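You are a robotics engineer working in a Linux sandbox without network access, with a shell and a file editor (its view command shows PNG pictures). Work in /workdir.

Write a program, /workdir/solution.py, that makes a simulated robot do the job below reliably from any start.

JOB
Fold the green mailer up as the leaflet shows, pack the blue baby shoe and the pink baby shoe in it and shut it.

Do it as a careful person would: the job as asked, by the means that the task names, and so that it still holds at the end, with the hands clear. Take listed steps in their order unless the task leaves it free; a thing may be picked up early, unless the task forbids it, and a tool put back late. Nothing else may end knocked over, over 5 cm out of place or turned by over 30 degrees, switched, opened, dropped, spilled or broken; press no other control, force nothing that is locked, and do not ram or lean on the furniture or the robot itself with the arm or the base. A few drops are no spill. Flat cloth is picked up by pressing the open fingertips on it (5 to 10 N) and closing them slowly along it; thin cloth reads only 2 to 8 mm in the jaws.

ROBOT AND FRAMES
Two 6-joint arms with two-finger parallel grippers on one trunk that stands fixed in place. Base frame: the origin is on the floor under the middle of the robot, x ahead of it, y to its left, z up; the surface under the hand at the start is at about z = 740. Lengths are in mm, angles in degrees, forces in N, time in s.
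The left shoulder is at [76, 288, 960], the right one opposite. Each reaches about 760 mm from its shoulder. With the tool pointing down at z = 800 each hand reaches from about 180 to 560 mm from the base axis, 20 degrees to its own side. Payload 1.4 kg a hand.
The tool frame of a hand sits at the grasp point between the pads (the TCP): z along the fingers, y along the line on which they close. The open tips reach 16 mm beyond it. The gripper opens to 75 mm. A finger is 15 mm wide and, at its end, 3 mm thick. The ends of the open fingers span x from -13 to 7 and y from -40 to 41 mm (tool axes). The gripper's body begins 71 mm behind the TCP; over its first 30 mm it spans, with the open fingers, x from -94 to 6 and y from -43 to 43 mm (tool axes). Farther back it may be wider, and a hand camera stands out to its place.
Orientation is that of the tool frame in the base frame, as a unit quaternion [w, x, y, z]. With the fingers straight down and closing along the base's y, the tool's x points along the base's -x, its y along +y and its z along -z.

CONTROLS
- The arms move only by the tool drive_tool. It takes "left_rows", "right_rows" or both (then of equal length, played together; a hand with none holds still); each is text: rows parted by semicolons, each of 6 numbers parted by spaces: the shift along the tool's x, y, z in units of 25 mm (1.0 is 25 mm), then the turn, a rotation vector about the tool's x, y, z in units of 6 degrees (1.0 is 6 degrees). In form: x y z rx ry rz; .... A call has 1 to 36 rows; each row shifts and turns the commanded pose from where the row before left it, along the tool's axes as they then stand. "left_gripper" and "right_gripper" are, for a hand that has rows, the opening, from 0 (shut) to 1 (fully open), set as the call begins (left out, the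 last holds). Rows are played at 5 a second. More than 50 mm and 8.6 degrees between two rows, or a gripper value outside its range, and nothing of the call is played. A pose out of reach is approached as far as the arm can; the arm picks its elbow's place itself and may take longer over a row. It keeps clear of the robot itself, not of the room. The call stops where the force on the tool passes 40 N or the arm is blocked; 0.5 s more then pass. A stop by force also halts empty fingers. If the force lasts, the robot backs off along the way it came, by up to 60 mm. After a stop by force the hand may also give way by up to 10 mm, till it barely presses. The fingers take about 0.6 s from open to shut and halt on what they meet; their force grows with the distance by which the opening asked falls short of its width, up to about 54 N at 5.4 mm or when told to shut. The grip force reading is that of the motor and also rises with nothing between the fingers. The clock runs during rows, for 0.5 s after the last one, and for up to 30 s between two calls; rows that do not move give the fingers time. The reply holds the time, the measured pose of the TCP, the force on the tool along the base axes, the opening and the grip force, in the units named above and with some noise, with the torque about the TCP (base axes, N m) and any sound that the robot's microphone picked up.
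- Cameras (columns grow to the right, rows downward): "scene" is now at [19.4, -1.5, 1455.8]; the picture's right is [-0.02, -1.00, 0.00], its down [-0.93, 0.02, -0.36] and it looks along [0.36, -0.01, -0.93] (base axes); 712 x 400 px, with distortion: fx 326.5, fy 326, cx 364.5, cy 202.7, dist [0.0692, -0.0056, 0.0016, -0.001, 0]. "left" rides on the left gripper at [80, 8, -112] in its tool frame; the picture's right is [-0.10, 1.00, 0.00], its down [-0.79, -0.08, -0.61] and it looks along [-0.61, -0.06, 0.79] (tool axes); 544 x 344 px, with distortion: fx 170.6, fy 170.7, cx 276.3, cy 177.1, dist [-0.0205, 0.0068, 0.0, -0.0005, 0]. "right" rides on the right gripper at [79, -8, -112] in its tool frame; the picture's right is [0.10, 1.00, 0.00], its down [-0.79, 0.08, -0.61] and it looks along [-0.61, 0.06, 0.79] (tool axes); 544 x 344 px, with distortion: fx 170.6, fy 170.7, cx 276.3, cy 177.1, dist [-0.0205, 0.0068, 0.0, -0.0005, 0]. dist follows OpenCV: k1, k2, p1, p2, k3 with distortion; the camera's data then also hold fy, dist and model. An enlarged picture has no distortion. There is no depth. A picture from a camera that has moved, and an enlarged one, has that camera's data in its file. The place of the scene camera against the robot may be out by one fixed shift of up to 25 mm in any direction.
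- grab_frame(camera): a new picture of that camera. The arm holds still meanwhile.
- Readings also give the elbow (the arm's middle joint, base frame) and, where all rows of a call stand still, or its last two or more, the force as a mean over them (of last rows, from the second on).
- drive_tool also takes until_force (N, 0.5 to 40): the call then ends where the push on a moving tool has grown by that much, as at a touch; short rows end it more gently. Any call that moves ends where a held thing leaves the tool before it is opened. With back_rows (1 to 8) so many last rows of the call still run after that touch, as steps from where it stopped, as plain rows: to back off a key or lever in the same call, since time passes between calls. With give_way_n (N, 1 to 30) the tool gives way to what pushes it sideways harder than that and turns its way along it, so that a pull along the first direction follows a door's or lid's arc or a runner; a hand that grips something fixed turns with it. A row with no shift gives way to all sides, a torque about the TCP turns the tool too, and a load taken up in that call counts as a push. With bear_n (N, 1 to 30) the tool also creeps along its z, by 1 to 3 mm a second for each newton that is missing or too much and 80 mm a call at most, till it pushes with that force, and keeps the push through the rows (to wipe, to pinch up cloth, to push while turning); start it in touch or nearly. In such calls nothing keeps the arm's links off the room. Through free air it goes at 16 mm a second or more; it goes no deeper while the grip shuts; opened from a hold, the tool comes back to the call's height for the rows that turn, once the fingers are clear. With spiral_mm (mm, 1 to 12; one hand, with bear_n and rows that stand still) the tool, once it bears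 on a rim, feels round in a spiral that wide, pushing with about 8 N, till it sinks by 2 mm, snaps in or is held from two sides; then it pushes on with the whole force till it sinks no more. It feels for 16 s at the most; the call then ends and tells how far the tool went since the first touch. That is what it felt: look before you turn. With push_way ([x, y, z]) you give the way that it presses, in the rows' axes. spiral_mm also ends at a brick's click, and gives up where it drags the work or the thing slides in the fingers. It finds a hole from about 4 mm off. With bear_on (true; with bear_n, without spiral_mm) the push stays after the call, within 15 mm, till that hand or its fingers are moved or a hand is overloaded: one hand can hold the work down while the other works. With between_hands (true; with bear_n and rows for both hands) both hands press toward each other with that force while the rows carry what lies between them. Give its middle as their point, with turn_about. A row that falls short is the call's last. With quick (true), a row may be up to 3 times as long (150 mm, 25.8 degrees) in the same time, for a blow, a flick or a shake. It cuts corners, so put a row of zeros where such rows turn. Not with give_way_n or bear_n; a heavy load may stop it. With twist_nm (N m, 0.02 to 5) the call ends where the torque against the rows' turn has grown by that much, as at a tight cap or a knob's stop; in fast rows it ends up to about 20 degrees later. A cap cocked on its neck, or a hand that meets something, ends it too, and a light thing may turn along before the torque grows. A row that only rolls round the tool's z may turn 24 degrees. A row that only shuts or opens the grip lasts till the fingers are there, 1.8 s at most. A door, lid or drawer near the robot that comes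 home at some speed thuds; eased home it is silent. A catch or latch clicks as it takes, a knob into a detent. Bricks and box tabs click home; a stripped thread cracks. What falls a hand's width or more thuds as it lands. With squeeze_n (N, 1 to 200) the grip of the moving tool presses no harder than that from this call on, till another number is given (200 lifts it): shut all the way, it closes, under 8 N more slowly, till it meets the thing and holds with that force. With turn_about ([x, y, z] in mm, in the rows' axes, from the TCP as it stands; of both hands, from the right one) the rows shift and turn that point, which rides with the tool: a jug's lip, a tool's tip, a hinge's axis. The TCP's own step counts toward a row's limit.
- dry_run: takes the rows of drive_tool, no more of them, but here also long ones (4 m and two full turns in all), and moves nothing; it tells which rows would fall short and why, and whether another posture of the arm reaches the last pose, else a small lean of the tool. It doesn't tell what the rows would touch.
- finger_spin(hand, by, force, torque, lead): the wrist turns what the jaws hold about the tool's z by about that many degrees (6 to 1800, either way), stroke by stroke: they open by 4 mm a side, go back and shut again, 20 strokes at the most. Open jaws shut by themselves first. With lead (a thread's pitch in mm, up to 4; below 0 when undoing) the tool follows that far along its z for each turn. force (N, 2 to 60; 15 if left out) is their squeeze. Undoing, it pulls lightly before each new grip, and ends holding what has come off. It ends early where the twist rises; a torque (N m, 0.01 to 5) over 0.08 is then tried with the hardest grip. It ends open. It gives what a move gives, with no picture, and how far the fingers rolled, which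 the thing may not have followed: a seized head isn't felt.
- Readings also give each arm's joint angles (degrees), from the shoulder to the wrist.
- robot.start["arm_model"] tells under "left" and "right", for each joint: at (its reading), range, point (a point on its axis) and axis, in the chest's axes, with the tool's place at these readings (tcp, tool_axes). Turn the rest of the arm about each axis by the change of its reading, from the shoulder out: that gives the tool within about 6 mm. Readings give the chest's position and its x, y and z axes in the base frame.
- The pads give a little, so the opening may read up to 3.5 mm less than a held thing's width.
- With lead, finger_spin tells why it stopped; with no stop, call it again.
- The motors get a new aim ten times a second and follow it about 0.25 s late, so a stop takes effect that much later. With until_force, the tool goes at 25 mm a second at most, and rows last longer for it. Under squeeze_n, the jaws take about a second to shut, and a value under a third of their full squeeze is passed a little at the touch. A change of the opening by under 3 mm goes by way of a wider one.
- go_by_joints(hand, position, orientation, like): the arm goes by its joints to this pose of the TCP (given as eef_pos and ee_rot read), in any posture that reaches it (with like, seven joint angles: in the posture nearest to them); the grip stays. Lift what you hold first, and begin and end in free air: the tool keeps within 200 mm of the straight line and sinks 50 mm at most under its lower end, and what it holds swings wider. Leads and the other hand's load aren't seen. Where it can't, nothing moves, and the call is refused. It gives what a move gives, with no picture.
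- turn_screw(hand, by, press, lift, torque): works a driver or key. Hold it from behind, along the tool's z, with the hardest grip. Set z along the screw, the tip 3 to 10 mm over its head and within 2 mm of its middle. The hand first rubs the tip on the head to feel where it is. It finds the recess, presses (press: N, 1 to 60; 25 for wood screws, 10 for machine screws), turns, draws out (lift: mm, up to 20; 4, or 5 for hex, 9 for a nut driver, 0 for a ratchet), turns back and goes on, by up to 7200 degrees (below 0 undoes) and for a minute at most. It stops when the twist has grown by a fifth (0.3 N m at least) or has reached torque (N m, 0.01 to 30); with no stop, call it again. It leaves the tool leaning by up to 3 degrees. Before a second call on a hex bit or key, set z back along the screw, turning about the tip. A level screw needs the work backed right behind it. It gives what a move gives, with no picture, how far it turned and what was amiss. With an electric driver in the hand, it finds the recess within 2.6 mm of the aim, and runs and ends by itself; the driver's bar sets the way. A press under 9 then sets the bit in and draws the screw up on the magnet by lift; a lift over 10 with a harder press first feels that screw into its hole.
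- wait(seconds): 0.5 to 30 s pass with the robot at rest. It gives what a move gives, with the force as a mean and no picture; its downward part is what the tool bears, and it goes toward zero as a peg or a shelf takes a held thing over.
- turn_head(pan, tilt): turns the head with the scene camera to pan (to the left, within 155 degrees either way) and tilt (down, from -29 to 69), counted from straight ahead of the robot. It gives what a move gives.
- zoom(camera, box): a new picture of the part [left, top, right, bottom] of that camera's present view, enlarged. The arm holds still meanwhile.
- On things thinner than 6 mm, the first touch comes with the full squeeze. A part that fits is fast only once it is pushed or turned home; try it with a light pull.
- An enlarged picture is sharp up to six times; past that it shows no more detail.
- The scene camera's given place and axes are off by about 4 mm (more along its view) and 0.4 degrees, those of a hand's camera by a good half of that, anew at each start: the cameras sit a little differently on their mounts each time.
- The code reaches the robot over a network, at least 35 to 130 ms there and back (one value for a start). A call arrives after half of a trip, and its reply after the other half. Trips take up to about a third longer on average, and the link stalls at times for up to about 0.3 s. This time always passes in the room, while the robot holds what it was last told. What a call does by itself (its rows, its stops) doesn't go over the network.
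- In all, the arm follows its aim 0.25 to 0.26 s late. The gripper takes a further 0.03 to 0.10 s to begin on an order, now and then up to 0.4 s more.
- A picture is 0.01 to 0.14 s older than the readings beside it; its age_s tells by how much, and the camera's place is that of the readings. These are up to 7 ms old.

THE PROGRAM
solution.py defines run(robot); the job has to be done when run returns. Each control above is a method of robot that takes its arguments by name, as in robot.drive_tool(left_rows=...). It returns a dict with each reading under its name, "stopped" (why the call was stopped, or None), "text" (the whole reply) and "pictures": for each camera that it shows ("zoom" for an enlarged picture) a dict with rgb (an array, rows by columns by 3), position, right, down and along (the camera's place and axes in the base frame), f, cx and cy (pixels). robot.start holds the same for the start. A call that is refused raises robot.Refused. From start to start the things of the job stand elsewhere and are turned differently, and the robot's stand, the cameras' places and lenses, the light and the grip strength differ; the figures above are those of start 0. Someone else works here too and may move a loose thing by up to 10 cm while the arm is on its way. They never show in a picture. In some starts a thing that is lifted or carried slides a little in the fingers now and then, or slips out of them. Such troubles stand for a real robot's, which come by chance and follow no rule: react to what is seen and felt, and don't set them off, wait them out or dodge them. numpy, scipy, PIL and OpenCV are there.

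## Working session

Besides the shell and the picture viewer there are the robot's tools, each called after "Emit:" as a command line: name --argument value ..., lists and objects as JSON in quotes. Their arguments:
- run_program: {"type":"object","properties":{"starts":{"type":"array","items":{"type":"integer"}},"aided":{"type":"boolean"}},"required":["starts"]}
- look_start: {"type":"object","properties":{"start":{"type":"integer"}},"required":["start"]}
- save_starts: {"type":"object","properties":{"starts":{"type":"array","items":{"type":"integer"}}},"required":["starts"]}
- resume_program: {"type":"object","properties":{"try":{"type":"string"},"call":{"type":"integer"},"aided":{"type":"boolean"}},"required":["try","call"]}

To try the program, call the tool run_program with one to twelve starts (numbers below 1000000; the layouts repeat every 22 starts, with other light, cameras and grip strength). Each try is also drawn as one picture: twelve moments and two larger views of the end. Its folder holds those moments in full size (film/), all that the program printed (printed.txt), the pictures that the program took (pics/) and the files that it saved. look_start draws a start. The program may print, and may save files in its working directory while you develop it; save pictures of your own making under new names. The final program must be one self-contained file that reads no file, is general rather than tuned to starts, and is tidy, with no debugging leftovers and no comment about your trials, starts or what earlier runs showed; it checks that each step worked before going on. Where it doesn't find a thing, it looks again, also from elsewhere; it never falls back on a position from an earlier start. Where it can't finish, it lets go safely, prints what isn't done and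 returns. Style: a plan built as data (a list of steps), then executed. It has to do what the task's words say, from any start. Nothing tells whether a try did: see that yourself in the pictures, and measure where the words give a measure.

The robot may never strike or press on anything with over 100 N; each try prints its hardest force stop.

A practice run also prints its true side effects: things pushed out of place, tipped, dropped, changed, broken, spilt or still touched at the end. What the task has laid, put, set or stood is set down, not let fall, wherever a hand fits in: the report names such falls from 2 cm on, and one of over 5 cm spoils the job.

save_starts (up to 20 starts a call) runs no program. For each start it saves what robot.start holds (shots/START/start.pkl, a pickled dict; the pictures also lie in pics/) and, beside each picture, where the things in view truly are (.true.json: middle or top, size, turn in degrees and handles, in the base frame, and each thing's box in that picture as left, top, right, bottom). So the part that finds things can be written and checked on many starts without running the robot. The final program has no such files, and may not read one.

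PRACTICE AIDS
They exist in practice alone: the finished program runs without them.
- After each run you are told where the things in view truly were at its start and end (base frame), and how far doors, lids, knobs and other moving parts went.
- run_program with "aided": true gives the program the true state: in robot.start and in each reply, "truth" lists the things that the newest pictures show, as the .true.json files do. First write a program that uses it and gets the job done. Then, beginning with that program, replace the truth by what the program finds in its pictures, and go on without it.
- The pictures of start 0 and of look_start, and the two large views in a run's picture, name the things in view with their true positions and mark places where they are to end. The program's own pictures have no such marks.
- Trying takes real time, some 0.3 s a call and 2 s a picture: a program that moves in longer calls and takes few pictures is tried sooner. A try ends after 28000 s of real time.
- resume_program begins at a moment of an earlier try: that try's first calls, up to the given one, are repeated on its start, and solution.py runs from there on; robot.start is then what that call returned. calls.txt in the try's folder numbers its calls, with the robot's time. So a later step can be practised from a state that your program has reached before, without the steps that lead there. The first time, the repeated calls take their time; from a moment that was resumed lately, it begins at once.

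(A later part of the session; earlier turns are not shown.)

```bash
cd /workdir/dev; cat p6.py
```

```text
# ---------------------------------------------------------------- the work
# Paths are given as for the right hand; the left hand does them mirrored.

def ray(out, deg):
    return cos(deg) * out + sin(deg) * Z


def leaning(outward, toward_robot):
    """Tool axes of a hand that leans to its own side and toward the robot, its jaws closing along u."""
    return turn(V, outward) @ turn(U, toward_robot) @ tool(0, 180, -90)


def forking(toward_robot):
    """Tool axes of a hand that leans toward the robot, its jaws closing in the plane in which the lid swings."""
    return turn(U, toward_robot) @ turn(V, 21) @ tool(0, 90, 0)


def finger(axes, opening, side):
    """The tip of the open finger that stands on a given side."""
    return SHUT_TIP + (opening / 2 + 1) * np.sign(axes[:, 1] @ side) * V


def astride(angle, opening=FULL_OPENING):
    """The pose in which the inner of the open fingers holds a side's inner part at an angle over its upright wall."""
    axes = leaning(np.interp(angle, (180, 207), (16, 0)), 38)
    pushing = vec(85, 22, 74) + np.interp(angle, (100, 180, 230), (53, 58, 55)) * ray(U, angle)
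    pushing += np.interp(angle, (180, 230), (4, 2)) * ray(U, angle - 90)
    return Way(pushing + opening / 2 * axes[:, 1] * np.sign(axes[0, 1]), axes)


def on_panel(panel, u, v, off, folds):
    """The point that lies `off` before the inner face of a panel at its point u, v."""
    rot, shift = Mailer(0, 0, 0, folds).placements[panel]
    return rot @ vec(u, v, CARD / 2 + off) + shift - TABLE_Z * Z


BESIDE = Way(vec(230, -20, 125), tool(35, 180, -90))
BLANK_VIEWS = [Way(vec(*at), axes) for at, axes in (
    ((120, 0, 150), tool(0, 0, -90)), ((150, -20, 130), tool(35, 180, -90)), ((140, -30, 130), tool(58, 165, -100)),
    ((50, 70, 150), tool(22, 110, -90)), ((90, -10, 140), leaning(10, 33)), ((60, 0, 170), tool(15, 150, -150)),
    ((120, -80, 170), tool(6, -90, -50)), ((120, 0, 150), tool(10, 90, 0)), ((90, -10, 180), forking(40)))]

Pin = namedtuple("Pin", "at axes newtons brace above")
ON_FAR_SIDE = Pin((-110, 0, 0), tool(40, 180, -90), 24, (-2, 0, 0), 60)
ON_LID = Pin((0, 185, 0), tool(38, 125, -80), 24, (-2, 0, 0), 90)
ON_BASE_REAR = Pin((-48, 50, 0), tool(45, 190, -60), 27, (0, -6, 0), 70)
ON_BASE = Pin((50, -20, 0), tool(38, 160, -20), 20, (0, 0, 0), 60)
ON_NEAR_SIDE = Pin((148, 0, 0), tool(32, 180, -90), 26, (0, 0, 0), 60)
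IN_BOX = Pin((14, -12, 0), leaning(15, 22), 18, (0, 0, 0), 115)

Flap = namedtuple("Flap", "edge out length axes top push pace")
INNER_EDGE = Flap(vec(236.8, 0, 0), U, 73, tool(9, 180, -90), 60, 8, 8)
WING_EDGE = Flap(vec(139.5, 203, 0), U, 62.5, turn(V, 7) @ turn(Z, -8) @ tool(26, 90, -90), 55, 8, 8)
FRONT_EDGE = Flap(vec(62, -136, 0), -V, 72.3, tool(7, 90, 0), 70, 15, 15)

# For the back ear (1) and the front ear (-1), along the swing: the azimuths that the fingers and the camera point to.
EAR_STANCES = {1: ((155, 172, 150, 136, 114), (-115, -98, -112, -126, -112)),
               -1: ((178, 178, 160, 158, 168), (-92, -92, -106, -110, -110))}

SHOE_GRIP_HEIGHT = 18
# For each shoe's place in the box: the pose of the hand above it and the one in it.
SLOTS = [[Way(vec(0, v, z), turn(V, 8) @ turn(U, toward_robot) @ tool(0, 0, 0)) for v, z, toward_robot in slot]
         for slot in (((5, 110, 13), (22, 38, 12)), ((-23, 110, 5), (-23, 38, -3)))]


class Job:
    """What the robot knows, and the things that it can do."""

    def __init__(self, robot):
        self.robot = robot
        self.hands, self.eyes = Hands(robot), Eyes(robot)
        self.holds = {}  # how each hand holds the mailer, if it does
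        self.shoes, self.packed = {}, set()
        self.mailer = self.room = self.route = None

    def look(self, doubts=None):
        self.mailer = self.hands.frame = measure(self.eyes.mailer_view(self.mailer), self.mailer, doubts or {})

    # ------------------------------------------------------------ coming and going

    def park(self, *arms):
        aims = {}
        for arm in arms or self.hands.both:
            if arm in self.holds:
                self.withdraw(arm)
            arm.work_with(SHUT_TIP)
            arm.bias = np.zeros(3)
            rest = Way(vec(270, -440 * arm.side, TABLE_Z + 210), tool(0, 0, 180))
            rise = max(TABLE_Z + 160 - arm.aim.at[2], 0) * (Z + 0.5 * (rest.at - arm.aim.at) * [1, 1, 0] / 250)
            aims[arm] = [arm.aim, Way(arm.aim.at + rise, arm.aim.axes), rest]
        self.hands.follow(aims, pace=40)

    def let_go(self, arm):
        """Lets go, and returns the point above the walls that the hand can draw out to."""
        hands = self.hands
        self.holds.pop(arm, None)
        if arm.aim.force.any():
            hands.move(arm, hands.aimed(arm) + 2 * Z)
        arm.work_with(SHUT_TIP)
        at = hands.aimed(arm)
        back = Z if arm.squeezing else hands.own(arm, arm.aim.at - arm.aim.axes[:, 2]) - at
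        if arm.squeezing:
            hands.grip(arm, min(arm.opening + 22, FULL_OPENING))
        return at + np.clip((115 - at[2]) / max(back[2], 0.1), 0, 150) * back

    def withdraw(self, arm):
        """Takes a hand to wait beside the mailer."""
        out = self.let_go(arm)
        if np.linalg.norm(out - BESIDE.at) > 15:
            self.hands.travel(arm, out, BESIDE)

    def take_hold(self, arm, hold):
        if self.holds.get(arm) is not hold:
            self.withdraw(arm)
            self.holds[arm] = hold
            hold[0](self, arm, *hold[1:])
            self.look()

    def clear_hands(self):
        """Sets down what a hand carries, lets go of the mailer and parks both arms."""
        for arm in sorted(self.hands.both, key=self.holds.__contains__):
            with suppress(Failed):
                if arm.load and arm.opening > 20:
                    at = self.hands.aimed(arm)
                    self.hands.move(arm, vec(*at[:2], 115), vec(max(at[0], 200), at[1], 115))
                    self.set_down(arm, TABLE_Z)
            arm.load = None
            with suppress(Failed):
                self.hands.travel(arm, self.let_go(arm))
            with suppress(Failed):
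                self.park(arm)

    def recover(self, doubts):
        self.clear_hands()
        with suppress(Failed):
            if doubts or self.mailer and any(self.mailer.folds.values()):
                self.look(doubts)
            else:
                self.mailer = self.eyes.find_blank()

    def pin(self, arm, pin):
        """Pins the card to the table with the shut fingertips, braced against a push that is to come."""
        at = vec(*pin.at)
        self.hands.travel(arm, Way(at + pin.above * Z, pin.axes), at + 16 * Z, opening=0)
        self.hands.press({arm: at + CARD * Z}, pin.newtons, vec(*pin.brace))

    def clamp(self, arm):
        """Takes the finished side wall between the fingers."""
        hands, at = self.hands, vec(84.6, -12, 47)
        hands.travel(arm, Way(vec(170, -10, 115), leaning(0, 45)), at + 50 * Z, opening=34)
        hands.settle(arm, within=1.5, tries=2)
        hands.move(arm, at, pace=15, rest=1)
        hands.settle(arm, within=1.5, tries=2)
        hands.grip(arm, 0, 7, newtons=15)
        hands.move(arm, Way(at, None, -8 * Z), rest=1)

    def back_up(self, arm):
        """Lays the shut fingers behind the back wall, so that the box cannot slide away from the robot."""
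        def behind(gap, u=-12):
            return on_panel("back", u, 88, -8.3 - gap, self.mailer.folds)

        steep, flat = (turn(Z, 3) @ turn(U, self.mailer.folds["back"] - 90) @ tool(lean, 180, -90) for lean in (45, 62))
        self.hands.travel(arm, vec(180, 50, 115), Way(behind(28, 110) + 30 * Z, steep), Way(behind(15), flat), opening=0)
        self.hands.settle(arm, within=1.5, tries=2)
        self.hands.move(arm, behind(0), pace=5, rest=1)

    # ------------------------------------------------------------ getting ready

    def survey(self, _):
        self.robot.turn_head(pan=0, tilt=60)
        self.park()
        self.mailer = self.eyes.find_blank()

    def calibrate(self, arm):
        """Learns where the hand truly is from how its camera sees the blank."""
        blank, self.hands.frame = self.mailer, Mailer(*HOME, -90)
        sightings, errors = [], arm.errors
        for view in BLANK_VIEWS:
            self.hands.travel(arm, view, opening=FULL_OPENING, pace=40, rest=2)
            shot = self.eyes.hand_shot(arm)
            edges = blank_edges(from_hand(arm, shot, arm.angles, errors), blank)
            if len(edges.at) > 100:
                more = sightings + [Sighting(shot, arm.angles, edges)]
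                better, misfits = arm_errors(arm, more, blank)
                if max(misfits) < 3.5:
                    sightings, errors = more, better
        self.park(arm)
        self.mailer = self.eyes.find_blank()
        if len(sightings) < 5 or np.linalg.norm(self.mailer.origin - blank.origin) > 4:
            raise Failed(f"the {arm.name} camera's pictures of the blank do not agree")
        arm.allow_for(errors)

    def plan_room(self, _):
        """Chooses a place for the mailer, near enough for the left hand to get at the wing, and a route there."""
        picture, self.hands.frame = self.eyes.overview(), Mailer(*HOME, -90)
        self.shoes = self.eyes.find_shoes(picture)
        for colour in {"blue", "pink"} - set(self.shoes):
            self.seek_shoe(colour)
        self.room = Room(picture, self.mailer, self.shoes.values())
        home = HOME + np.mean([arm.offset(vec(320, -100 * arm.side, TABLE_Z))[:2] for arm in self.hands.both], 0)
        wing = self.hands.to_base(self.hands.left, Way(WING_EDGE.edge + vec(-55, 15, 62), WING_EDGE.axes), None)
        while home[0] > 355 and self.hands.left.margin(wing.at + vec(*home - HOME, 0), wing.axes) < 15:
            home[0] -= 4
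        self.route = self.room.route(self.mailer, self.room.work_place(home), self.shoes.values())

    def clear_way(self, _):
        """Sets aside each shoe that is in the way or too far off to be taken straight from above."""
        needed = self.room.needed(self.route)
        for colour, shoe in list(self.shoes.items()):
            arm = self.nearer_arm(shoe)
            if needed[self.room.cells(shoe_axis(shoe))].min() < 28 or self.grasp(arm, shoe, leans=(0,)) is None:
                shoe = self.pick_up(arm, colour)
                others = [other for other in self.shoes.values() if other is not shoe]
                spot = self.room.free_spot(needed, shoe, others, arm.true_chain.points[0])
                self.set_aside(arm, shoe, spot)

    def slide_blank(self, _):
        """Slides the blank along its route, stroke by stroke, under the fingertips of both hands."""
        for goal, within in zip(self.route[1:], (25, 25, 9)):
            for _ in range(10):
                way = goal - pose_of(self.mailer)
                way[2] = wrap(way[2])
                if np.linalg.norm(way * (1.2, 0.6, 3.5)) < within:
                    break
                way /= np.ceil(np.abs(way / (130, 130, 36)).max())
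                creep = 0.1 + 9 / np.linalg.norm(way * (1, 1, 3.5))
                self.stroke(pose_of(self.mailer) + way * (1 + creep))
            else:
                raise Failed("the blank does not follow the fingers")
        self.hands.frame = self.mailer

    def stroke(self, goal):
        hands, start = self.hands, pose_of(self.mailer)
        blanks = [blank_at(pose) for pose in np.linspace(start, goal, 3 + int(abs(goal - start)[2] / 12))]
        grid = np.mgrid[-230:231:10, -130:321:10, 0:1].reshape(3, -1).T
        grid = grid[(panel_at(grid) >= 0) & (cdist(grid, RIMS.at[RIMS.crease < 0]).min(1) > 32)]
        tracks = np.array([blank.origin + grid @ blank.axes.T + CARD * Z for blank in blanks])
        hands.frame, paths = Mailer(*HOME, -90), {}
        for arm in hands.both:
            reach = np.linalg.norm((tracks - arm.true_chain.points[0])[..., :2], axis=2)
            awkward = np.max([reach - 420, 200 - reach, max(290, self.room.front + 25) - tracks[..., 0]], (0, 1)).clip(0)
            best = ((arm.side * tracks[..., 1]).max(0) + 5 * awkward).argmin()
            paths[arm] = [hands.own(arm, at) for at in tracks[:, best]]
        hands.move_together({arm: [Way(path[0] + vec(20, 0, 100), turn(U, 4) @ tool(4, 180, -90)), path[0] + 14 * Z]
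                             for arm, path in paths.items()}, dict.fromkeys(paths, 0))
        hands.press({arm: path[0] for arm, path in paths.items()}, 10)
        hands.move_together({arm: [Way(vec(*at[:2], hands.aimed(arm)[2]), None, arm.aim.force * Z + 5 * unit(at - before))
                                   for at, before in zip(path, [2 * path[0] - path[1]] + path)]
                             for arm, path in paths.items()}, pace=11)
        hands.move_together({arm: [path[-1] + 5 * Z, path[-1] + vec(20, 0, 100), BESIDE] for arm, path in paths.items()})
        self.mailer = blanks[-1]
        self.look()

    # ------------------------------------------------------------ folding the box

    def pry(self, arm, flap):
        """Works a fingertip under the edge of a flat flap and lifts it so far that its crease keeps it ajar."""
        hands, (edge, out, length, axes, top, push, pace) = self.hands, flap
        arm.work_with(finger(axes, 60, out))
        hands.travel(arm, Way(edge + 30 * out + 90 * Z, axes), edge + 12 * out + 30 * Z, opening=60)
        edge = edge + hands.touch(arm, edge + 9 * out) * Z
        hands.move(arm, edge + 9 * out + 2 * Z, edge + 6 * out + Z, pace=3)
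        down = 0
        for gap, inward, bearing in (5, 0, 5), (-2, 4, 5), (-2, 5, 4), (-2, 3 + push / 2, 14), *[(-2, push, 15)] * 2:
            down += 0.8 * (bearing - arm.force[2])
            hands.move(arm, Way(edge + gap * out, None, -inward * out - down * Z), pace=3, rest=1)
        crease = edge - length * out
        pushes = (0, 10, 20, 45), (push, max(push, 10), max(push, 10), 10)
        hands.move(arm, *[Way(crease + (length - 2) * ray(out, a), None, -np.interp(a, *pushes) * ray(out, a))
                          for a in steps(0, top, 0.6 * pace)], pace=pace)
        hands.move(arm, crease + (length + 3) * ray(out, top), crease + (length + 25) * ray(out, top))

    def lift_back(self, arm):
        """Slips one finger under the wing and swings the lid and the back wall up."""
        def swing(angle):
            return Way(vec(114 - min(0.3 * angle, 6), 63.7, 0) + 146 * ray(V, angle), turn(-axes[:, 2], angle / 2) @ axes)

        hands, axes = self.hands, tool(62, 152, -118)
        arm.work_with(finger(axes, FULL_OPENING, -Z))
        hands.travel(arm, Way(vec(170, 150, 120), axes), opening=FULL_OPENING)
        hands.move(arm, vec(155, 210, 25), pace=15, rest=2)
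        floor = hands.touch(arm, vec(152, 210, 2)) + 1
        hands.move(arm, vec(152, 210, floor), vec(114, 210, floor), pace=8, rest=1)
        hands.move(arm, *map(swing, steps(2, 95, 6)), pace=15, rest=1)
        hands.move(arm, *map(swing, steps(95, 45, 6)), swing(45).at - 70 * axes[:, 2], pace=15)
< truncated lines 288-333 >
...    hands.move(arm, *map(swing, steps(first, 154, 10)), pace=10, rest=1)
        hands.wait(10)
        hands.move(arm, *[swing(angle, 0) for angle in steps(145, 45, 12)], vec(185, 40 * way, 70), pace=10)

    def right_back(self, arm):
        def swing(angle):
            return vec(98, 63.7, 1.3) + 146 * ray(V, angle) + 14 * ray(V, angle - 90)

        first = min(self.mailer.folds["back"] - 10, 70)
        self.hands.travel(arm, vec(200, 0, 150), Way(swing(first) + 75 * U, tool(68, 160, -110)), opening=0)
        self.hands.move(arm, *map(swing, steps(first, 95, 6)), pace=15, rest=2)
        self.hands.move(arm, swing(80), swing(80) + 80 * U, vec(200, 0, 150), pace=20)

    def right_front(self, arm):
        def swing(angle):
            return vec(30, -63.7, 1.3) + 58 * ray(-V, angle) + 6 * ray(-V, angle - 90)

        first = min(self.mailer.folds["front"] - 10, 70)
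        self.hands.travel(arm, vec(180, 0, 160), Way(vec(130, -130, 130), tool(10, 90, 0)), swing(first) + vec(0, -15, 50),
                          swing(first) - 15 * V, opening=0)
        self.hands.move(arm, *map(swing, steps(first, 95, 6)), pace=8, rest=2)
        self.hands.move(arm, swing(70), swing(70) + 60 * Z, vec(180, -60, 130), pace=20)

    def lay_wing(self, arm):
        """Pushes the wing back in line with the lid, out of the way of the side that is to rise."""
        def swing(angle):
            return on_panel("right wing", 122, 200, 6, {**self.mailer.folds, "right wing": angle})

        first = self.mailer.folds[f"{arm.name} wing"] + 25
        self.hands.travel(arm, Way(vec(170, -20, 140), leaning(25, 38)), vec(swing(first)[0], -5, 140), swing(first), opening=0)
        self.hands.move(arm, *map(swing, steps(first, -10, 10)), Way(swing(-25), None, 3 * V), pace=10, rest=15)
        self.hands.move(arm, swing(20), vec(170, 0, 140))

    def raise_side(self, arm):
        """Raises a side and swings its inner part over the ears, opening the jaws around it."""
        def rise(angle):
            low = max(0, 1 - angle / 60)
            at = vec(87.6, 22, 1.3 - 11 * low) + (134 + 12 * low) * ray(U, angle) + 4 * ray(U, angle - 90)
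            return Way(at, leaning(25 - angle / 9, 38), -2 * low * ray(U, angle))

        hands = self.hands
        hands.travel(arm, Way(vec(260, 22, 90), leaning(25, 38)), vec(255, 22, 25), opening=0)
        floor = hands.touch(arm, vec(252, 22, 0)) + 2
        hands.move(arm, vec(252, 22, floor), vec(232, 22, floor), *map(rise, steps(8, 85, 7)), astride(100, 0), pace=12, rest=1)
        for angle, opening in ((120, 36), (145, 75)):
            hands.move(arm, astride(angle, opening), opening=opening, pace=8)
        hands.move(arm, *map(astride, steps(150, 180, 10)), pace=8, rest=1)

    def gather_side(self, arm):
        """Takes a side that has sprung half open between the jaws again."""
        over = astride(180)
        self.hands.travel(arm, Way(over.at + vec(70, 0, 55), over.axes), opening=FULL_OPENING)
        self.hands.move(arm, *[over.at + vec(u, 0, z) for u, z in ((52, 25), (45, 0), (20, 0), (0, 0))], pace=8, rest=1)

    def roll_side(self, arm):
        """Rolls the inner part of a side down between the jaws and presses it home."""
        hands, helper, folds = self.hands, self.hands.other(arm), self.mailer.folds
        (self.gather_side if folds[f"{arm.name} top"] + folds[f"{arm.name} inner"] > 75 else self.raise_side)(arm)
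        if self.holds[helper][0] is Job.pin:
            self.withdraw(helper)
            self.holds[helper] = NEAR_SIDE
            self.pin(helper, ON_NEAR_SIDE)
        hands.move(arm, *map(astride, steps(180, 205, 10)), pace=8, rest=1)
        for angle, opening in ((207, 60), (222, 45), (240, 38)):
            hands.grip(arm, opening, 3)
            hands.move(arm, astride(angle, opening), pace=4, rest=1)
        if not any(self.seat(arm, squeeze) for squeeze in (5, 7, 9)):
            hands.grip(arm, FULL_OPENING)
            hands.move(arm, *map(astride, (205, 180)), astride(180).at + vec(45, 0, 50), pace=10)
            self.mailer = self.mailer.changed(folds={f"{arm.name} top": 45})
            raise Failed(f"the {arm.name} inner wall does not click home")
        parts = "outer", "top", "inner", "front ear", "back ear"
        self.mailer = self.mailer.changed(folds={f"{arm.name} {part}": 90 for part in parts})

    def seat(self, arm, squeeze):
        """Pinches the double wall and presses on its ridge with the gripper's body; tells whether the tabs clicked."""
        hands = self.hands
        hands.grip(arm, 0, 6)
        hands.grip(arm, 0, 4, squeeze)
        if arm.opening > 11:
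            return False
        across, height, hands.heard = hands.where(arm)[0], 22, ""
        while "click" not in hands.heard and np.linalg.norm(arm.force) < 35 and height > -12:
            height -= 4 if arm.force[2] < 12 else 2
            hands.move(arm, vec(across, 23, height), pace=4, rest=1)
        hands.move(arm, vec(across, 23, 16), pace=4)
        return "click" in hands.heard

    # ------------------------------------------------------------ the shoes

    def nearer_arm(self, shoe):
        return self.hands.left if shoe.at[1] > self.mailer.y else self.hands.right

    def seek_shoe(self, colour):
        """Looks for a shoe with the scene camera, then with each hand's camera over its half of the table."""
        self.park()
        shoe = self.eyes.find_shoes(self.eyes.overview()).get(colour)
        for arm, y in product(self.hands.both, (400, 250)):
            if shoe is None:
                self.hands.follow({arm: [arm.aim, Way(vec(330, -y * arm.side, TABLE_Z + 230), tool(0, 0, 180))]}, rest=2)
                shoe = self.shoe_under(arm, colour)
                self.park(arm)
        if shoe is None:
            raise Failed(f"the {colour} shoe is not in view")
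        self.shoes[colour] = shoe

    def shoe_under(self, arm, colour, *guesses):
        picture = self.eyes.hand_view(arm)
        found = (fit_shoe(picture, spot) for spot in (*guesses, *shoe_spots(picture)))
        return next((shoe for shoe in found if shoe and shoe.colour == colour), None)

    def grasp(self, arm, shoe, leans=(0, 10, 18, 26)):
        """The tool axes for a grip across a shoe, as upright as the arm's reach allows."""
        outward = unit((shoe.at - arm.true_chain.points[0]) * [1, 1, 0])
        for lean in leans:
            options = [turn(np.cross(outward, Z), lean) @ grip_axes(-Z, way * turn(Z, shoe.heading) @ U) for way in (1, -1)]
            margins = [min(arm.margin(shoe.at + 12 * outward + height * Z, axes) for height in (10, 110)) for axes in options]
            if max(margins) > 5:
                return options[np.argmax(margins)]
        return None

    def pick_up(self, arm, colour):
        hands, shoe = self.hands, self.shoes[colour]
        self.park(arm)
        for _ in range(4):
            axes = self.grasp(arm, shoe)
            if axes is None:
                raise Failed(f"the {colour} shoe is out of reach")
            hands.follow({arm: [arm.aim, Way(shoe.at + 110 * Z, axes)]}, {arm: FULL_OPENING}, rest=2)
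            guess, shoe = shoe, self.shoe_under(arm, colour, shoe.at)
            if shoe is None:
                self.seek_shoe(colour)
                raise Failed(f"the {colour} shoe was not where it had been")
            self.shoes[colour] = shoe
            if np.linalg.norm(shoe.at - guess.at) < 12 and abs(sin(shoe.heading - guess.heading)) < 0.12:
                break
        for height, pace in ((70, 20), (SHOE_GRIP_HEIGHT, 8)):
            hands.follow({arm: [arm.aim, Way(shoe.at + height * Z, axes)]}, pace=pace, rest=1)
            if arm.force[2] > 12:
                raise Failed(f"the fingers came down on the {colour} shoe")
            hands.settle(arm, within=1.5, tries=2)
        hands.grip(arm, 0, 8, newtons=20)
        if arm.opening < 20:
            raise Failed(f"the fingers shut beside the {colour} shoe")
        arm.load = colour
        hands.follow({arm: [arm.aim, arm.aim._replace(at=arm.aim.at + 15 * Z)]}, pace=8)
        return shoe

    def set_down(self, arm, floor):
        """Lowers the shoe until the floor bears it, and opens the jaws a little."""
        hands = self.hands
        for height in (8, 4, 1, -2, -5, -8):
            hands.follow({arm: [arm.aim, Way(vec(*arm.aim.at[:2], floor + SHOE_GRIP_HEIGHT + height), arm.aim.axes)]},
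                         pace=6, rest=1)
            if arm.force[2] > 4:
                break
        arm.load = None
        hands.grip(arm, min(arm.opening + 9, FULL_OPENING))
        hands.follow({arm: [arm.aim, Way(arm.aim.at - 95 * arm.aim.axes[:, 2], arm.aim.axes)]}, pace=12)

    def set_aside(self, arm, shoe, spot):
        swings = [wrap(heading - shoe.heading) for heading in (0, 180)]
        at = vec(*spot[:2], arm.aim.at[2])
        swing = max(swings, key=lambda swing: min(arm.margin(at, turn(Z, swing) @ arm.aim.axes), 20) - abs(swing) / 10)
        self.hands.follow({arm: [arm.aim, Way(at, turn(Z, swing) @ arm.aim.axes)]}, pace=15)
        self.set_down(arm, TABLE_Z)
        self.shoes[shoe.colour] = shoe._replace(at=spot, heading=shoe.heading + swing)
        self.park(arm)

    def bring_beside(self, arm, others):
        """Carries a shoe round the wing to beside the box and turns it there; it goes over any shoe on the way."""
        hands, at = self.hands, self.hands.aimed(arm)
        path = np.array([at, vec(max(at[0], 270), min(at[1], 120), 0), vec(270, -10, 0)])
        lane = along_outline(path[:, :2])
        path[:, 2] = at[2] + 55 * any(cdist(lane, [hands.own(arm, shoe.at)[:2]]).min() < 125 for shoe in others)
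        hands.travel(arm, path[0], Way(path[1], tool(0, 0, -70)), Way(path[2], tool(0, 0, 0)), pace=15)

    def pack(self, _, colour):
        hands, (above, slot) = self.hands, SLOTS[len(self.packed)]
        self.seek_shoe(colour)
        arm = self.nearer_arm(self.shoes[colour])
        self.pick_up(arm, colour)
        self.bring_beside(arm, [shoe for other, shoe in self.shoes.items() if other not in (colour, *self.packed)])
        self.look()
        hands.move(arm, *[Way(vec(u, -25, above.at[2]), above.axes) for u in (240, 100)], above, pace=15, rest=1)
        hands.settle(arm, within=1.5, tries=2)
        hands.move(arm, slot, pace=8, rest=1)
        self.set_down(arm, TABLE_Z + CARD)
        hands.move(arm, Way(vec(100, -25, 120), above.axes), vec(220, -20, 130))
        self.look()
        picture = self.eyes.mailer_view(self.mailer)
        along = self.mailer.origin + (slot.at + np.outer(np.arange(-30, 31, 5), U)) @ self.mailer.axes.T
        if is_shoe(picture.sample(picture.tint, picture.project(along))).mean() < 0.4:
            raise Failed(f"the {colour} shoe does not show in the box")
        self.packed.add(colour)

    # ------------------------------------------------------------ the lid

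    def fold_wing(self, arm):
        def swing(angle, push=3.5):
            def point(off):
                return on_panel("right wing", 113, 174, off, {**self.mailer.folds, "right wing": angle})
            at = point(-5 - 8 * np.clip(1 - angle / 50, 0, 1))
            return Way(at, tool(65, 165, -15), push * np.clip(angle / 15, 0, 1) * (point(1) - point(0)))

        hands, first = self.hands, min(self.mailer.folds[f"{arm.name} wing"], 0) - 15
        start = swing(first)
        hands.travel(arm, Way(vec(195, 30, 125), tool(55, 165, -35)), Way(start.at + vec(55, 8, 15), start.axes), start, opening=0)
        hands.move(arm, *map(swing, steps(first, 160, 10)), pace=10, rest=1)
        hands.wait(10)
        hands.move(arm, *[swing(angle, 0) for angle in steps(160, 75, 10)], pace=8)
        hands.move(arm, vec(150, 10, 125))

    def fold_tuck(self, arm):
        """Takes the tuck between the fingers and rolls it forward; it has to stay springy to hold the lid."""
        def roll(angle, lean, depth=12):
            at = on_panel("tuck", 15, 259 + depth, 0, {**self.mailer.folds, "tuck": angle})
            return Way(at, forking(lean), 1.5 * min(1, angle / 30) * V)

        hands, start = self.hands, roll(0, 25, 30)
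        hands.travel(arm, Way(vec(150, -20, 230), start.axes), start.at - 65 * start.axes[:, 2], opening=60)
        hands.settle(arm, within=2, tries=2)
        hands.move(arm, start, pace=12)
        hands.move(arm, roll(10, 30, 14), opening=26, pace=8)
        hands.grip(arm, 14)
        hands.move(arm, *[roll(angle, angle + 10) for angle in steps(20, 76, 8)], roll(91, 86), pace=8, rest=1)
        hands.grip(arm, 5)
        hands.wait(10)
        hands.grip(arm, FULL_OPENING)
        away = roll(60, 65, 25)
        hands.move(arm, Way(away.at, away.axes), away.at + 70 * ray(-V, 35), vec(150, -50, 250))
        self.withdraw(hands.other(arm))

    def shut_lid(self, arm):
        """Forks the corner of lid and tuck, swings it down, steers the tuck behind the front wall and presses the lid."""
        def point(panel, v, off, lid, tuck=0):
            back = self.mailer.folds["back"]
            return on_panel(panel, 0, v, off, {"back": back, "lid": lid + 90 - back, "tuck": tuck})

        def toward_hinge(lid):
            return 3 * (point("lid", 0, 0, lid) - point("lid", 1, 0, lid))

        def on_tuck(lid, tuck, lean, off=-2, push=1):
            return Way(point("tuck", 301, off, lid, tuck), forking(lean), push * toward_hinge(lid))

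        def on_corner(lid, tuck):
            lean = lid + tuck / 2 - 90
            return Way(point("lid", 259, 0, lid) + 30 * ray(V, lean - 90), forking(lean), toward_hinge(lid))

        def move(path, backing, pace=5):
            hands.move_together({arm: path, helper: [Way(hands.aimed(helper), None, -backing * V)]}, pace=pace, rest=1)

        hands, helper, folds = self.hands, self.hands.other(arm), self.mailer.folds
        lid, tuck = folds["back"] + folds["lid"] - 90, folds["tuck"]
        arm.work_with(finger(forking(30), 48, -V))
        hands.travel(arm, Way(vec(120, -40, 270), forking(35)), on_tuck(lid, tuck, 35, -25, 0), opening=48)
        hands.settle(arm, within=2, tries=2)
        move([on_tuck(lid, tuck, 35, push=0), on_tuck(lid + 3, tuck + 15, 35), on_tuck(lid + 8, 90, 35)], 0)
        move([on_tuck(20, 93, 27), on_tuck(32, 95, 19), on_tuck(45, 100, 9)], 2)
        arm.work_with(SHUT_TIP)
        move([on_corner(45, 104)], 2)
        hands.grip(arm, 43, 4)
        for lid, tuck in ((53, 116), (60, 116), (66, 112)):
            move([on_corner(lid, tuck)], 3)
        hands.grip(arm, 60, 4)
        arm.work_with(finger(forking(30), 60, V))
        for lid, lean in ((72, 14), (82, -2), (93, -12)):
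            move([Way(point("lid", 217, -3, lid), forking(lean), -4 * Z)], 1, pace=4)
        hands.wait(10)
        hands.move(helper, hands.aimed(helper) + 20 * V)
        hands.move(arm, hands.aimed(arm) + 10 * Z, hands.aimed(arm) + 60 * Z, pace=10)
        self.mailer = self.mailer.changed(folds={"tuck": 90})
```

```bash
cd /workdir/dev; sed -n 286,336p p6.py; cat p2.py
```

```text
        hands.move(arm, *map(swing, steps(2, 95, 6)), pace=15, rest=1)
        hands.move(arm, *map(swing, steps(95, 45, 6)), swing(45).at - 70 * axes[:, 2], pace=15)

    def bend(self, arm, swing, first, top, last, pace):
        """Bends a crease far past square and dwells there, since card springs back by two fifths."""
        self.hands.move(arm, *map(swing, steps(first, top, 7)), pace=pace, rest=1)
        self.hands.wait(10)
        self.hands.move(arm, *map(swing, steps(top, last, 7)), pace=pace)

    def fold_back(self, arm):
        def swing(angle):
            def ramp(angles, values):
                return np.interp(angle, angles, values)
            at = vec(ramp((80, 110), (100, 55)), 63.7, 0) + ramp((110, 140), (146, 73)) * ray(V, angle) + 7 * ray(V, angle - 90)
            return Way(at, tool(ramp((85, 130), (68, 35)), ramp((60, 90), (160, 178)), ramp((60, 90), (-110, -92))))

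        first = min(self.mailer.folds["back"], 80) - 12
        self.hands.travel(arm, vec(200, 0, 150), Way(swing(first).at + 70 * U, swing(first).axes), opening=0)
        self.bend(arm, swing, first, 160, 80, pace=15)
        self.hands.move(arm, Way(swing(80).at + 65 * U, tool(55, 160, -110)))

    def fold_front(self, arm):
        def swing(angle):
            low = max(0, 1 - angle / 60)
            at = vec(30, -63.7, 1.3 - 11 * low) + (58 + 12 * low) * ray(-V, angle) + 4 * ray(-V, angle - 90)
            return Way(at, tool(np.interp(angle, (30, 120), (16, 3)), 90, 0), 3 * ray(-V, angle + 90) - 2 * low * ray(-V, angle))

        first = min(self.mailer.folds["front"], 75)
        start = swing(first)
        self.hands.travel(arm, vec(180, 0, 160), Way(vec(130, -125, 120), tool(8, 90, 0)), start.at + vec(0, -15, 45),
                          start.at - 15 * V, opening=0)
        self.bend(arm, swing, first, 160, 75, pace=12)
        self.hands.move(arm, swing(75).at + 50 * Z, vec(160, -100, 130))

    def turn_ear(self, arm, way):
        """Swings an ear far into the box, pushing low down, where the wall that bears it does not give."""
        def swing(angle, push=2.5):
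            along, behind = turn(Z, -way * angle) @ U, turn(Z, -way * angle) @ V * way
            toward, camera = (np.interp(angle, (0, 50, 90, 125, 150), values) for values in EAR_STANCES[way])
            height = np.interp(angle, (100, 135), (15, 9))
            return Way(vec(84.2, 65 * way, height) + 36 * along + 5 * behind, tool(55, toward, camera),
                       -push * np.clip(angle / 30, 0, 1) * behind)

        hands, first = self.hands, min(self.mailer.folds[f"{arm.name} {'back' if way > 0 else 'front'} ear"], 10) - 35
        start = swing(first)
        outward = 0.75 * max(way, 0) * V - start.axes[:, 2]
        hands.travel(arm, *[Way(start.at + back * outward, start.axes) for back in (80, 40)], opening=0)
        hands.move(arm, *map(swing, steps(first, 154, 10)), pace=10, rest=1)
        hands.wait(10)
        hands.move(arm, *[swing(angle, 0) for angle in steps(145, 45, 12)], vec(185, 40 * way, 70), pace=10)


# ---------------------------------------------------------------- arms

JOINTS = [0, 1, 3, 4, 5, 6]
JOINT_STIFFNESS = vec(200, 200, 200, 28, 13, 8)  # N m per radian

FULL_OPENING = 75.0
SHUT_TIP = vec(-1, 0, 16)

# A point of a path: where the working point of the hand is, the tool's axes and the force that it bears with.
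Way = namedtuple("Way", "at axes force", defaults=(None, np.zeros(3)))


class Chain:
    """The kinematics of one arm, in the base frame."""

    def __init__(self, model, chest):
        self.zero = np.array(model["at"], float)[JOINTS]
        self.limits = np.array(model["range"], float)[JOINTS]
        self.points = np.array(model["point"], float)[JOINTS] + chest
        self.axes = np.array(model["axis"], float)[JOINTS]
        self.axes /= np.linalg.norm(self.axes, axis=1)[:, None]
        self.tcp = np.array(model["tcp"], float) + chest
        self.tool = Rotation.from_matrix(np.array(model["tool_axes"], float).T).as_matrix()

    def amended(self, errors):
        """The chain with these errors: six joint offsets, the foot's shift and tilt, and the two long links' lengths."""
        chain, tilt = copy(self), rotmat(np.radians([*errors[9:11], 0]))
        points = np.vstack([self.points, self.tcp])
        for joint, more in zip((2, 3), errors[11:13]):
            points[joint:] += more * unit(self.points[joint] - self.points[joint - 1])
        points = (points - points[0]) @ tilt.T + points[0] + errors[6:9]
        chain.zero, chain.points, chain.tcp = self.zero - errors[:6], points[:6], points[6]
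        chain.axes, chain.tool = self.axes @ tilt.T, tilt @ self.tool
        return chain

    def forward(self, q):
        rot, shift, points, axes = np.eye(3), np.zeros(3), [], []
        for angle, axis, point in zip(q - self.zero, self.axes, self.points):
            points.append(rot @ point + shift)
            axes.append(rot @ axis)
            step = turn(axis, angle)
            shift = shift + rot @ (point - step @ point)
            rot = rot @ step
        return rot @ self.tcp + shift, rot @ self.tool, np.array(points), np.array(axes)

    def inverse(self, at, axes, q):
        """The joint angles of a pose, and how many degrees they stay inside their limits."""
        for _ in range(40):
            tcp, rot, points, joint_axes = self.forward(q)
            miss = np.r_[at - tcp, 150 * rotvec(axes @ rot.T)]
            if np.abs(miss).max() < 0.05:
                break
            jac = np.r_[np.cross(joint_axes, tcp - points).T, 150 * joint_axes.T]
            change = np.degrees(np.linalg.solve(jac.T @ jac + 25 * np.eye(6), jac.T @ miss))
            q = q + change * min(1, 20 / np.abs(change).max())
            q[2] = max(q[2], -10)
        if np.abs(miss).max() > 1:
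            return q, -99.0
        return q, min((q - self.limits[:, 0]).min(), (self.limits[:, 1] - q).min())


class Arm:
    """One arm. Its paths are given in its own view of the mailer frame, where u counts toward its own side."""
    load = None
    squeezing = False

    def __init__(self, start, name):
        self.name, self.side = name, 1 if name == "right" else -1
        self.mirror = np.diag([self.side, 1, 1.0])
        self.tool_mirror = np.diag([1, self.side, 1.0])
        self.chain = self.true_chain = Chain(start["arm_model"][name], vec(*start["chest position"]))
        self.errors = np.zeros(19)  # those of the chain, then the shift and turn of the camera on its mount
        self.tip = SHUT_TIP
        self.read(start)
        self.start_over()

    def read(self, reply):
        w, x, y, z = reply[self.name + "_ee_rot"]
        self.reading = vec(*reply[self.name + "_eef_pos"]), Rotation.from_quat([x, y, z, w]).as_matrix()
        self.angles = self.chain.inverse(*self.reading, vec(*reply[self.name + "_joint angles"])[JOINTS])[0]
        self.force = vec(*reply[self.name + "_wrist_force"])
        self.opening = float(reply[self.name + "_gripper_width"])

    def start_over(self):
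        """Takes the measured pose for the commanded one."""
        self.told, self.told_angles, self.bias = self.reading, self.angles, np.zeros(3)
        self.aim = Way(*self.actual())

    def actual(self):
        tcp, axes = self.true_chain.forward(self.angles)[:2]
        return tcp + axes @ self.tip, axes

    def allow_for(self, errors):
        self.errors, self.true_chain = errors, self.chain.amended(errors)
        tcp, axes = self.true_chain.forward(self.told_angles)[:2]
        self.aim = Way(tcp + axes @ self.tip, axes)

    def offset(self, at):
        """How far from a point the hand is found when its readings put it there."""
        return self.true_chain.forward(self.chain.inverse(at, tool(0, 0, 180), self.chain.zero)[0])[0] - at

    def margin(self, at, axes):
        """How many degrees the joints stay inside their limits with the shut fingertips at a pose."""
        return self.true_chain.inverse(at - axes @ SHUT_TIP, axes, self.chain.zero)[1]

    def work_with(self, tip):
        """Makes another point of the hand the one that paths move."""
        tip = self.tool_mirror @ tip
        self.aim = self.aim._replace(at=self.aim.at + self.aim.axes @ (tip - self.tip))
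        self.tip = tip

    def row_to(self, way):
        """The row that takes the hand to a way point (base frame), allowing for the arm's errors and its give."""
        at = way.at + self.bias
        q, margin = self.true_chain.inverse(at - way.axes @ self.tip, way.axes, self.told_angles)
        _, _, points, axes = self.true_chain.forward(q)
        torques = np.cross(axes, at - points) @ way.force / 1000
        goal, goal_axes = self.chain.forward(q + np.degrees(torques / JOINT_STIFFNESS))[:2]
        if margin < 0:
            raise Failed(f"the {self.name} hand cannot reach {np.round(way.at)}")
        at, axes = self.told
        self.told, self.told_angles = (goal, goal_axes), q
        return np.r_[axes.T @ (goal - at) / 25, np.degrees(rotvec(axes.T @ goal_axes)) / 6]


def tip_corner(arm):
    """How far the fingertip's lowest corner lies under its middle."""
    return np.abs(arm.aim.axes[2]) @ [6, 3, 0]


class Hands:
    """Moves the two arms along paths given in the mailer frame."""

    def __init__(self, robot):
        self.robot = robot
        self.left, self.right = Arm(robot.start, "left"), Arm(robot.start, "right")
        self.both = self.left, self.right
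        self.frame = Mailer(390, 0, -90)
        self.heard = ""

    def other(self, arm):
        return self.left if arm is self.right else self.right

    def to_base(self, arm, way, axes):
        way = way if isinstance(way, Way) else Way(way)
        rot = self.frame.axes @ arm.mirror
        axes = axes if way.axes is None else rot @ way.axes @ arm.tool_mirror
        return Way(self.frame.origin + rot @ np.asarray(way.at, float), axes, rot @ np.asarray(way.force, float))

    def own(self, arm, point):
        return arm.mirror @ self.frame.axes.T @ (point - self.frame.origin)

    def where(self, arm):
        return self.own(arm, arm.actual()[0])

    def aimed(self, arm):
        return self.own(arm, arm.aim.at)

    def felt(self, arm):
        return arm.mirror @ self.frame.axes.T @ arm.force

    def move(self, arm, *path, opening=None, **how):
        self.move_together({arm: path}, {} if opening is None else {arm: opening}, **how)

    def move_together(self, paths, openings=None, **how):
        aims = {}
        for arm, path in paths.items():
            aims[arm] = [arm.aim]
            for way in path:
                aims[arm].append(self.to_base(arm, way, aims[arm][-1].axes))
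        self.follow(aims, openings, **how)

    def follow(self, aims, openings=None, pace=30, rest=0, **extra):
        """Plays way points (base frame) at so many mm a row, all arms in step, then `rest` still rows."""
        ways = {arm: [] for arm in aims}
        for k in range(1, max(map(len, aims.values()))):
            legs = {arm: (aim[min(k, len(aim)) - 1], aim[min(k, len(aim) - 1)]) for arm, aim in aims.items()}
            count = 1 + int(max(max(np.linalg.norm(b.at - a.at) / pace, np.linalg.norm(b.force - a.force) / 3,
                                    np.degrees(np.linalg.norm(rotvec(a.axes.T @ b.axes))) / 7) for a, b in legs.values()))
            for arm, (a, b) in legs.items():
                swing = rotvec(a.axes.T @ b.axes)
                ways[arm] += [Way(a.at + t * (b.at - a.at), a.axes @ rotmat(t * swing), a.force + t * (b.force - a.force))
                              for t in np.arange(1, count + 1) / count]
        before = {arm: (arm.told, arm.told_angles) for arm in aims}
        try:
            rows = {arm: [arm.row_to(way) for way in ways[arm]] + [np.zeros(6)] * rest for arm in aims}
        except Failed:
            for arm in aims:
                arm.told, arm.told_angles = before[arm]
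            raise
        for arm in aims:
            arm.aim = aims[arm][-1]
        extra.update({arm.name + "_gripper": width / FULL_OPENING for arm, width in (openings or {}).items()})
        for k in range(0, max(map(len, rows.values())), 36):
            biases = {arm: arm.bias for arm in aims}
            try:
                self.drive({arm: part[k:k + 36] for arm, part in rows.items()}, extra)
            except Slipped as slip:
                if any(arm.load for arm in aims):
                    raise
                left = {arm: ways[arm][min(k + slip.row, len(ways[arm])) - 1:] for arm in aims}
                for arm in aims:
                    arm.bias = biases[arm]
                return self.follow({arm: [arm.aim._replace(force=left[arm][0].force)] + left[arm] for arm in aims},
                                   None, pace + 0.1, rest, **extra)

    def drive(self, rows, extra):
        texts = {arm.name + "_rows": ";".join(" ".join(f"{x:.4f}" for x in row) for row in part)
                 for arm, part in rows.items()}
        reply = self.robot.drive_tool(**texts, **extra)
        self.take(reply)
        short = [line for line in reply["text"].splitlines() if "out of reach" in line]
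        if reply["stopped"] or short:
            for arm in rows:
                arm.start_over()
            why = reply["stopped"] or short[0]
            if "left the tool" in why:
                row = re.search(r"row (\d+)", why)
                raise Slipped(int(row[1]) if row else 36)
            raise Failed(f"a move was cut short ({why})")

    def grip(self, arm, opening, rows=5, newtons=200):
        arm.squeezing = newtons < 200
        self.follow({arm: [arm.aim] * 2}, {arm: opening}, rest=rows - 1, squeeze_n=newtons)

    def wait(self, seconds):
        self.take(self.robot.wait(seconds=seconds))

    def take(self, reply):
        for arm in self.both:
            arm.read(reply)
        self.heard += "".join(line for line in reply["text"].splitlines() if "sound" in line or "heard" in line)

    def settle(self, *arms, within=0.8, tries=3):
        """Works off what the joints' friction leaves between the aim and the hand."""
        for _ in range(tries):
            misses = {arm: arm.actual()[0] - arm.aim.at for arm in arms}
            if max(np.abs(miss).max() for miss in misses.values()) < within:
                break
            for arm, miss in misses.items():
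                arm.bias = np.clip(arm.bias - 0.9 * miss, -15, 15)
            self.follow({arm: [arm.aim] * 2 for arm in arms}, rest=1)

    def travel(self, arm, *path, **how):
        """A move through free air, which needs none of the last pose's corrections."""
        arm.bias = np.zeros(3)
        self.move(arm, *path, **how)

    def touch(self, arm, at):
        """Sets the hand down near a point; returns the height at which it just touches, or 0 beyond the table."""
        at = at + tip_corner(arm) * Z
        self.move(arm, at + 8 * Z, pace=15, rest=2)
        self.settle(arm, within=1.2, tries=2)
        for height in (2, -2, -6, -10, -14):
            self.move(arm, at + height * Z, pace=4, rest=2)
            if arm.force[2] > 3.5:
                return self.where(arm)[2] + (arm.force[2] - 2) / 7.5
        return 0

    def press(self, points, newtons, brace=(0, 0, 0)):
        """Bears down with shut fingertips on a point for each arm, and sideways with the force `brace`."""
        points = {arm: at + tip_corner(arm) * Z for arm, at in points.items()}
        self.move_together({arm: [at - Z] for arm, at in points.items()}, pace=3, rest=1)
        asked = dict.fromkeys(points, 0)
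        for _ in range(4):
            for arm in points:
                asked[arm] += min(0.6 * (newtons - arm.force[2]), 10)
            self.move_together({arm: [Way(at - Z, None, brace - asked[arm] * Z)] for arm, at in points.items()},
                               pace=3, rest=1)
            if min(arm.force[2] for arm in points) > 0.85 * newtons:
                return
```

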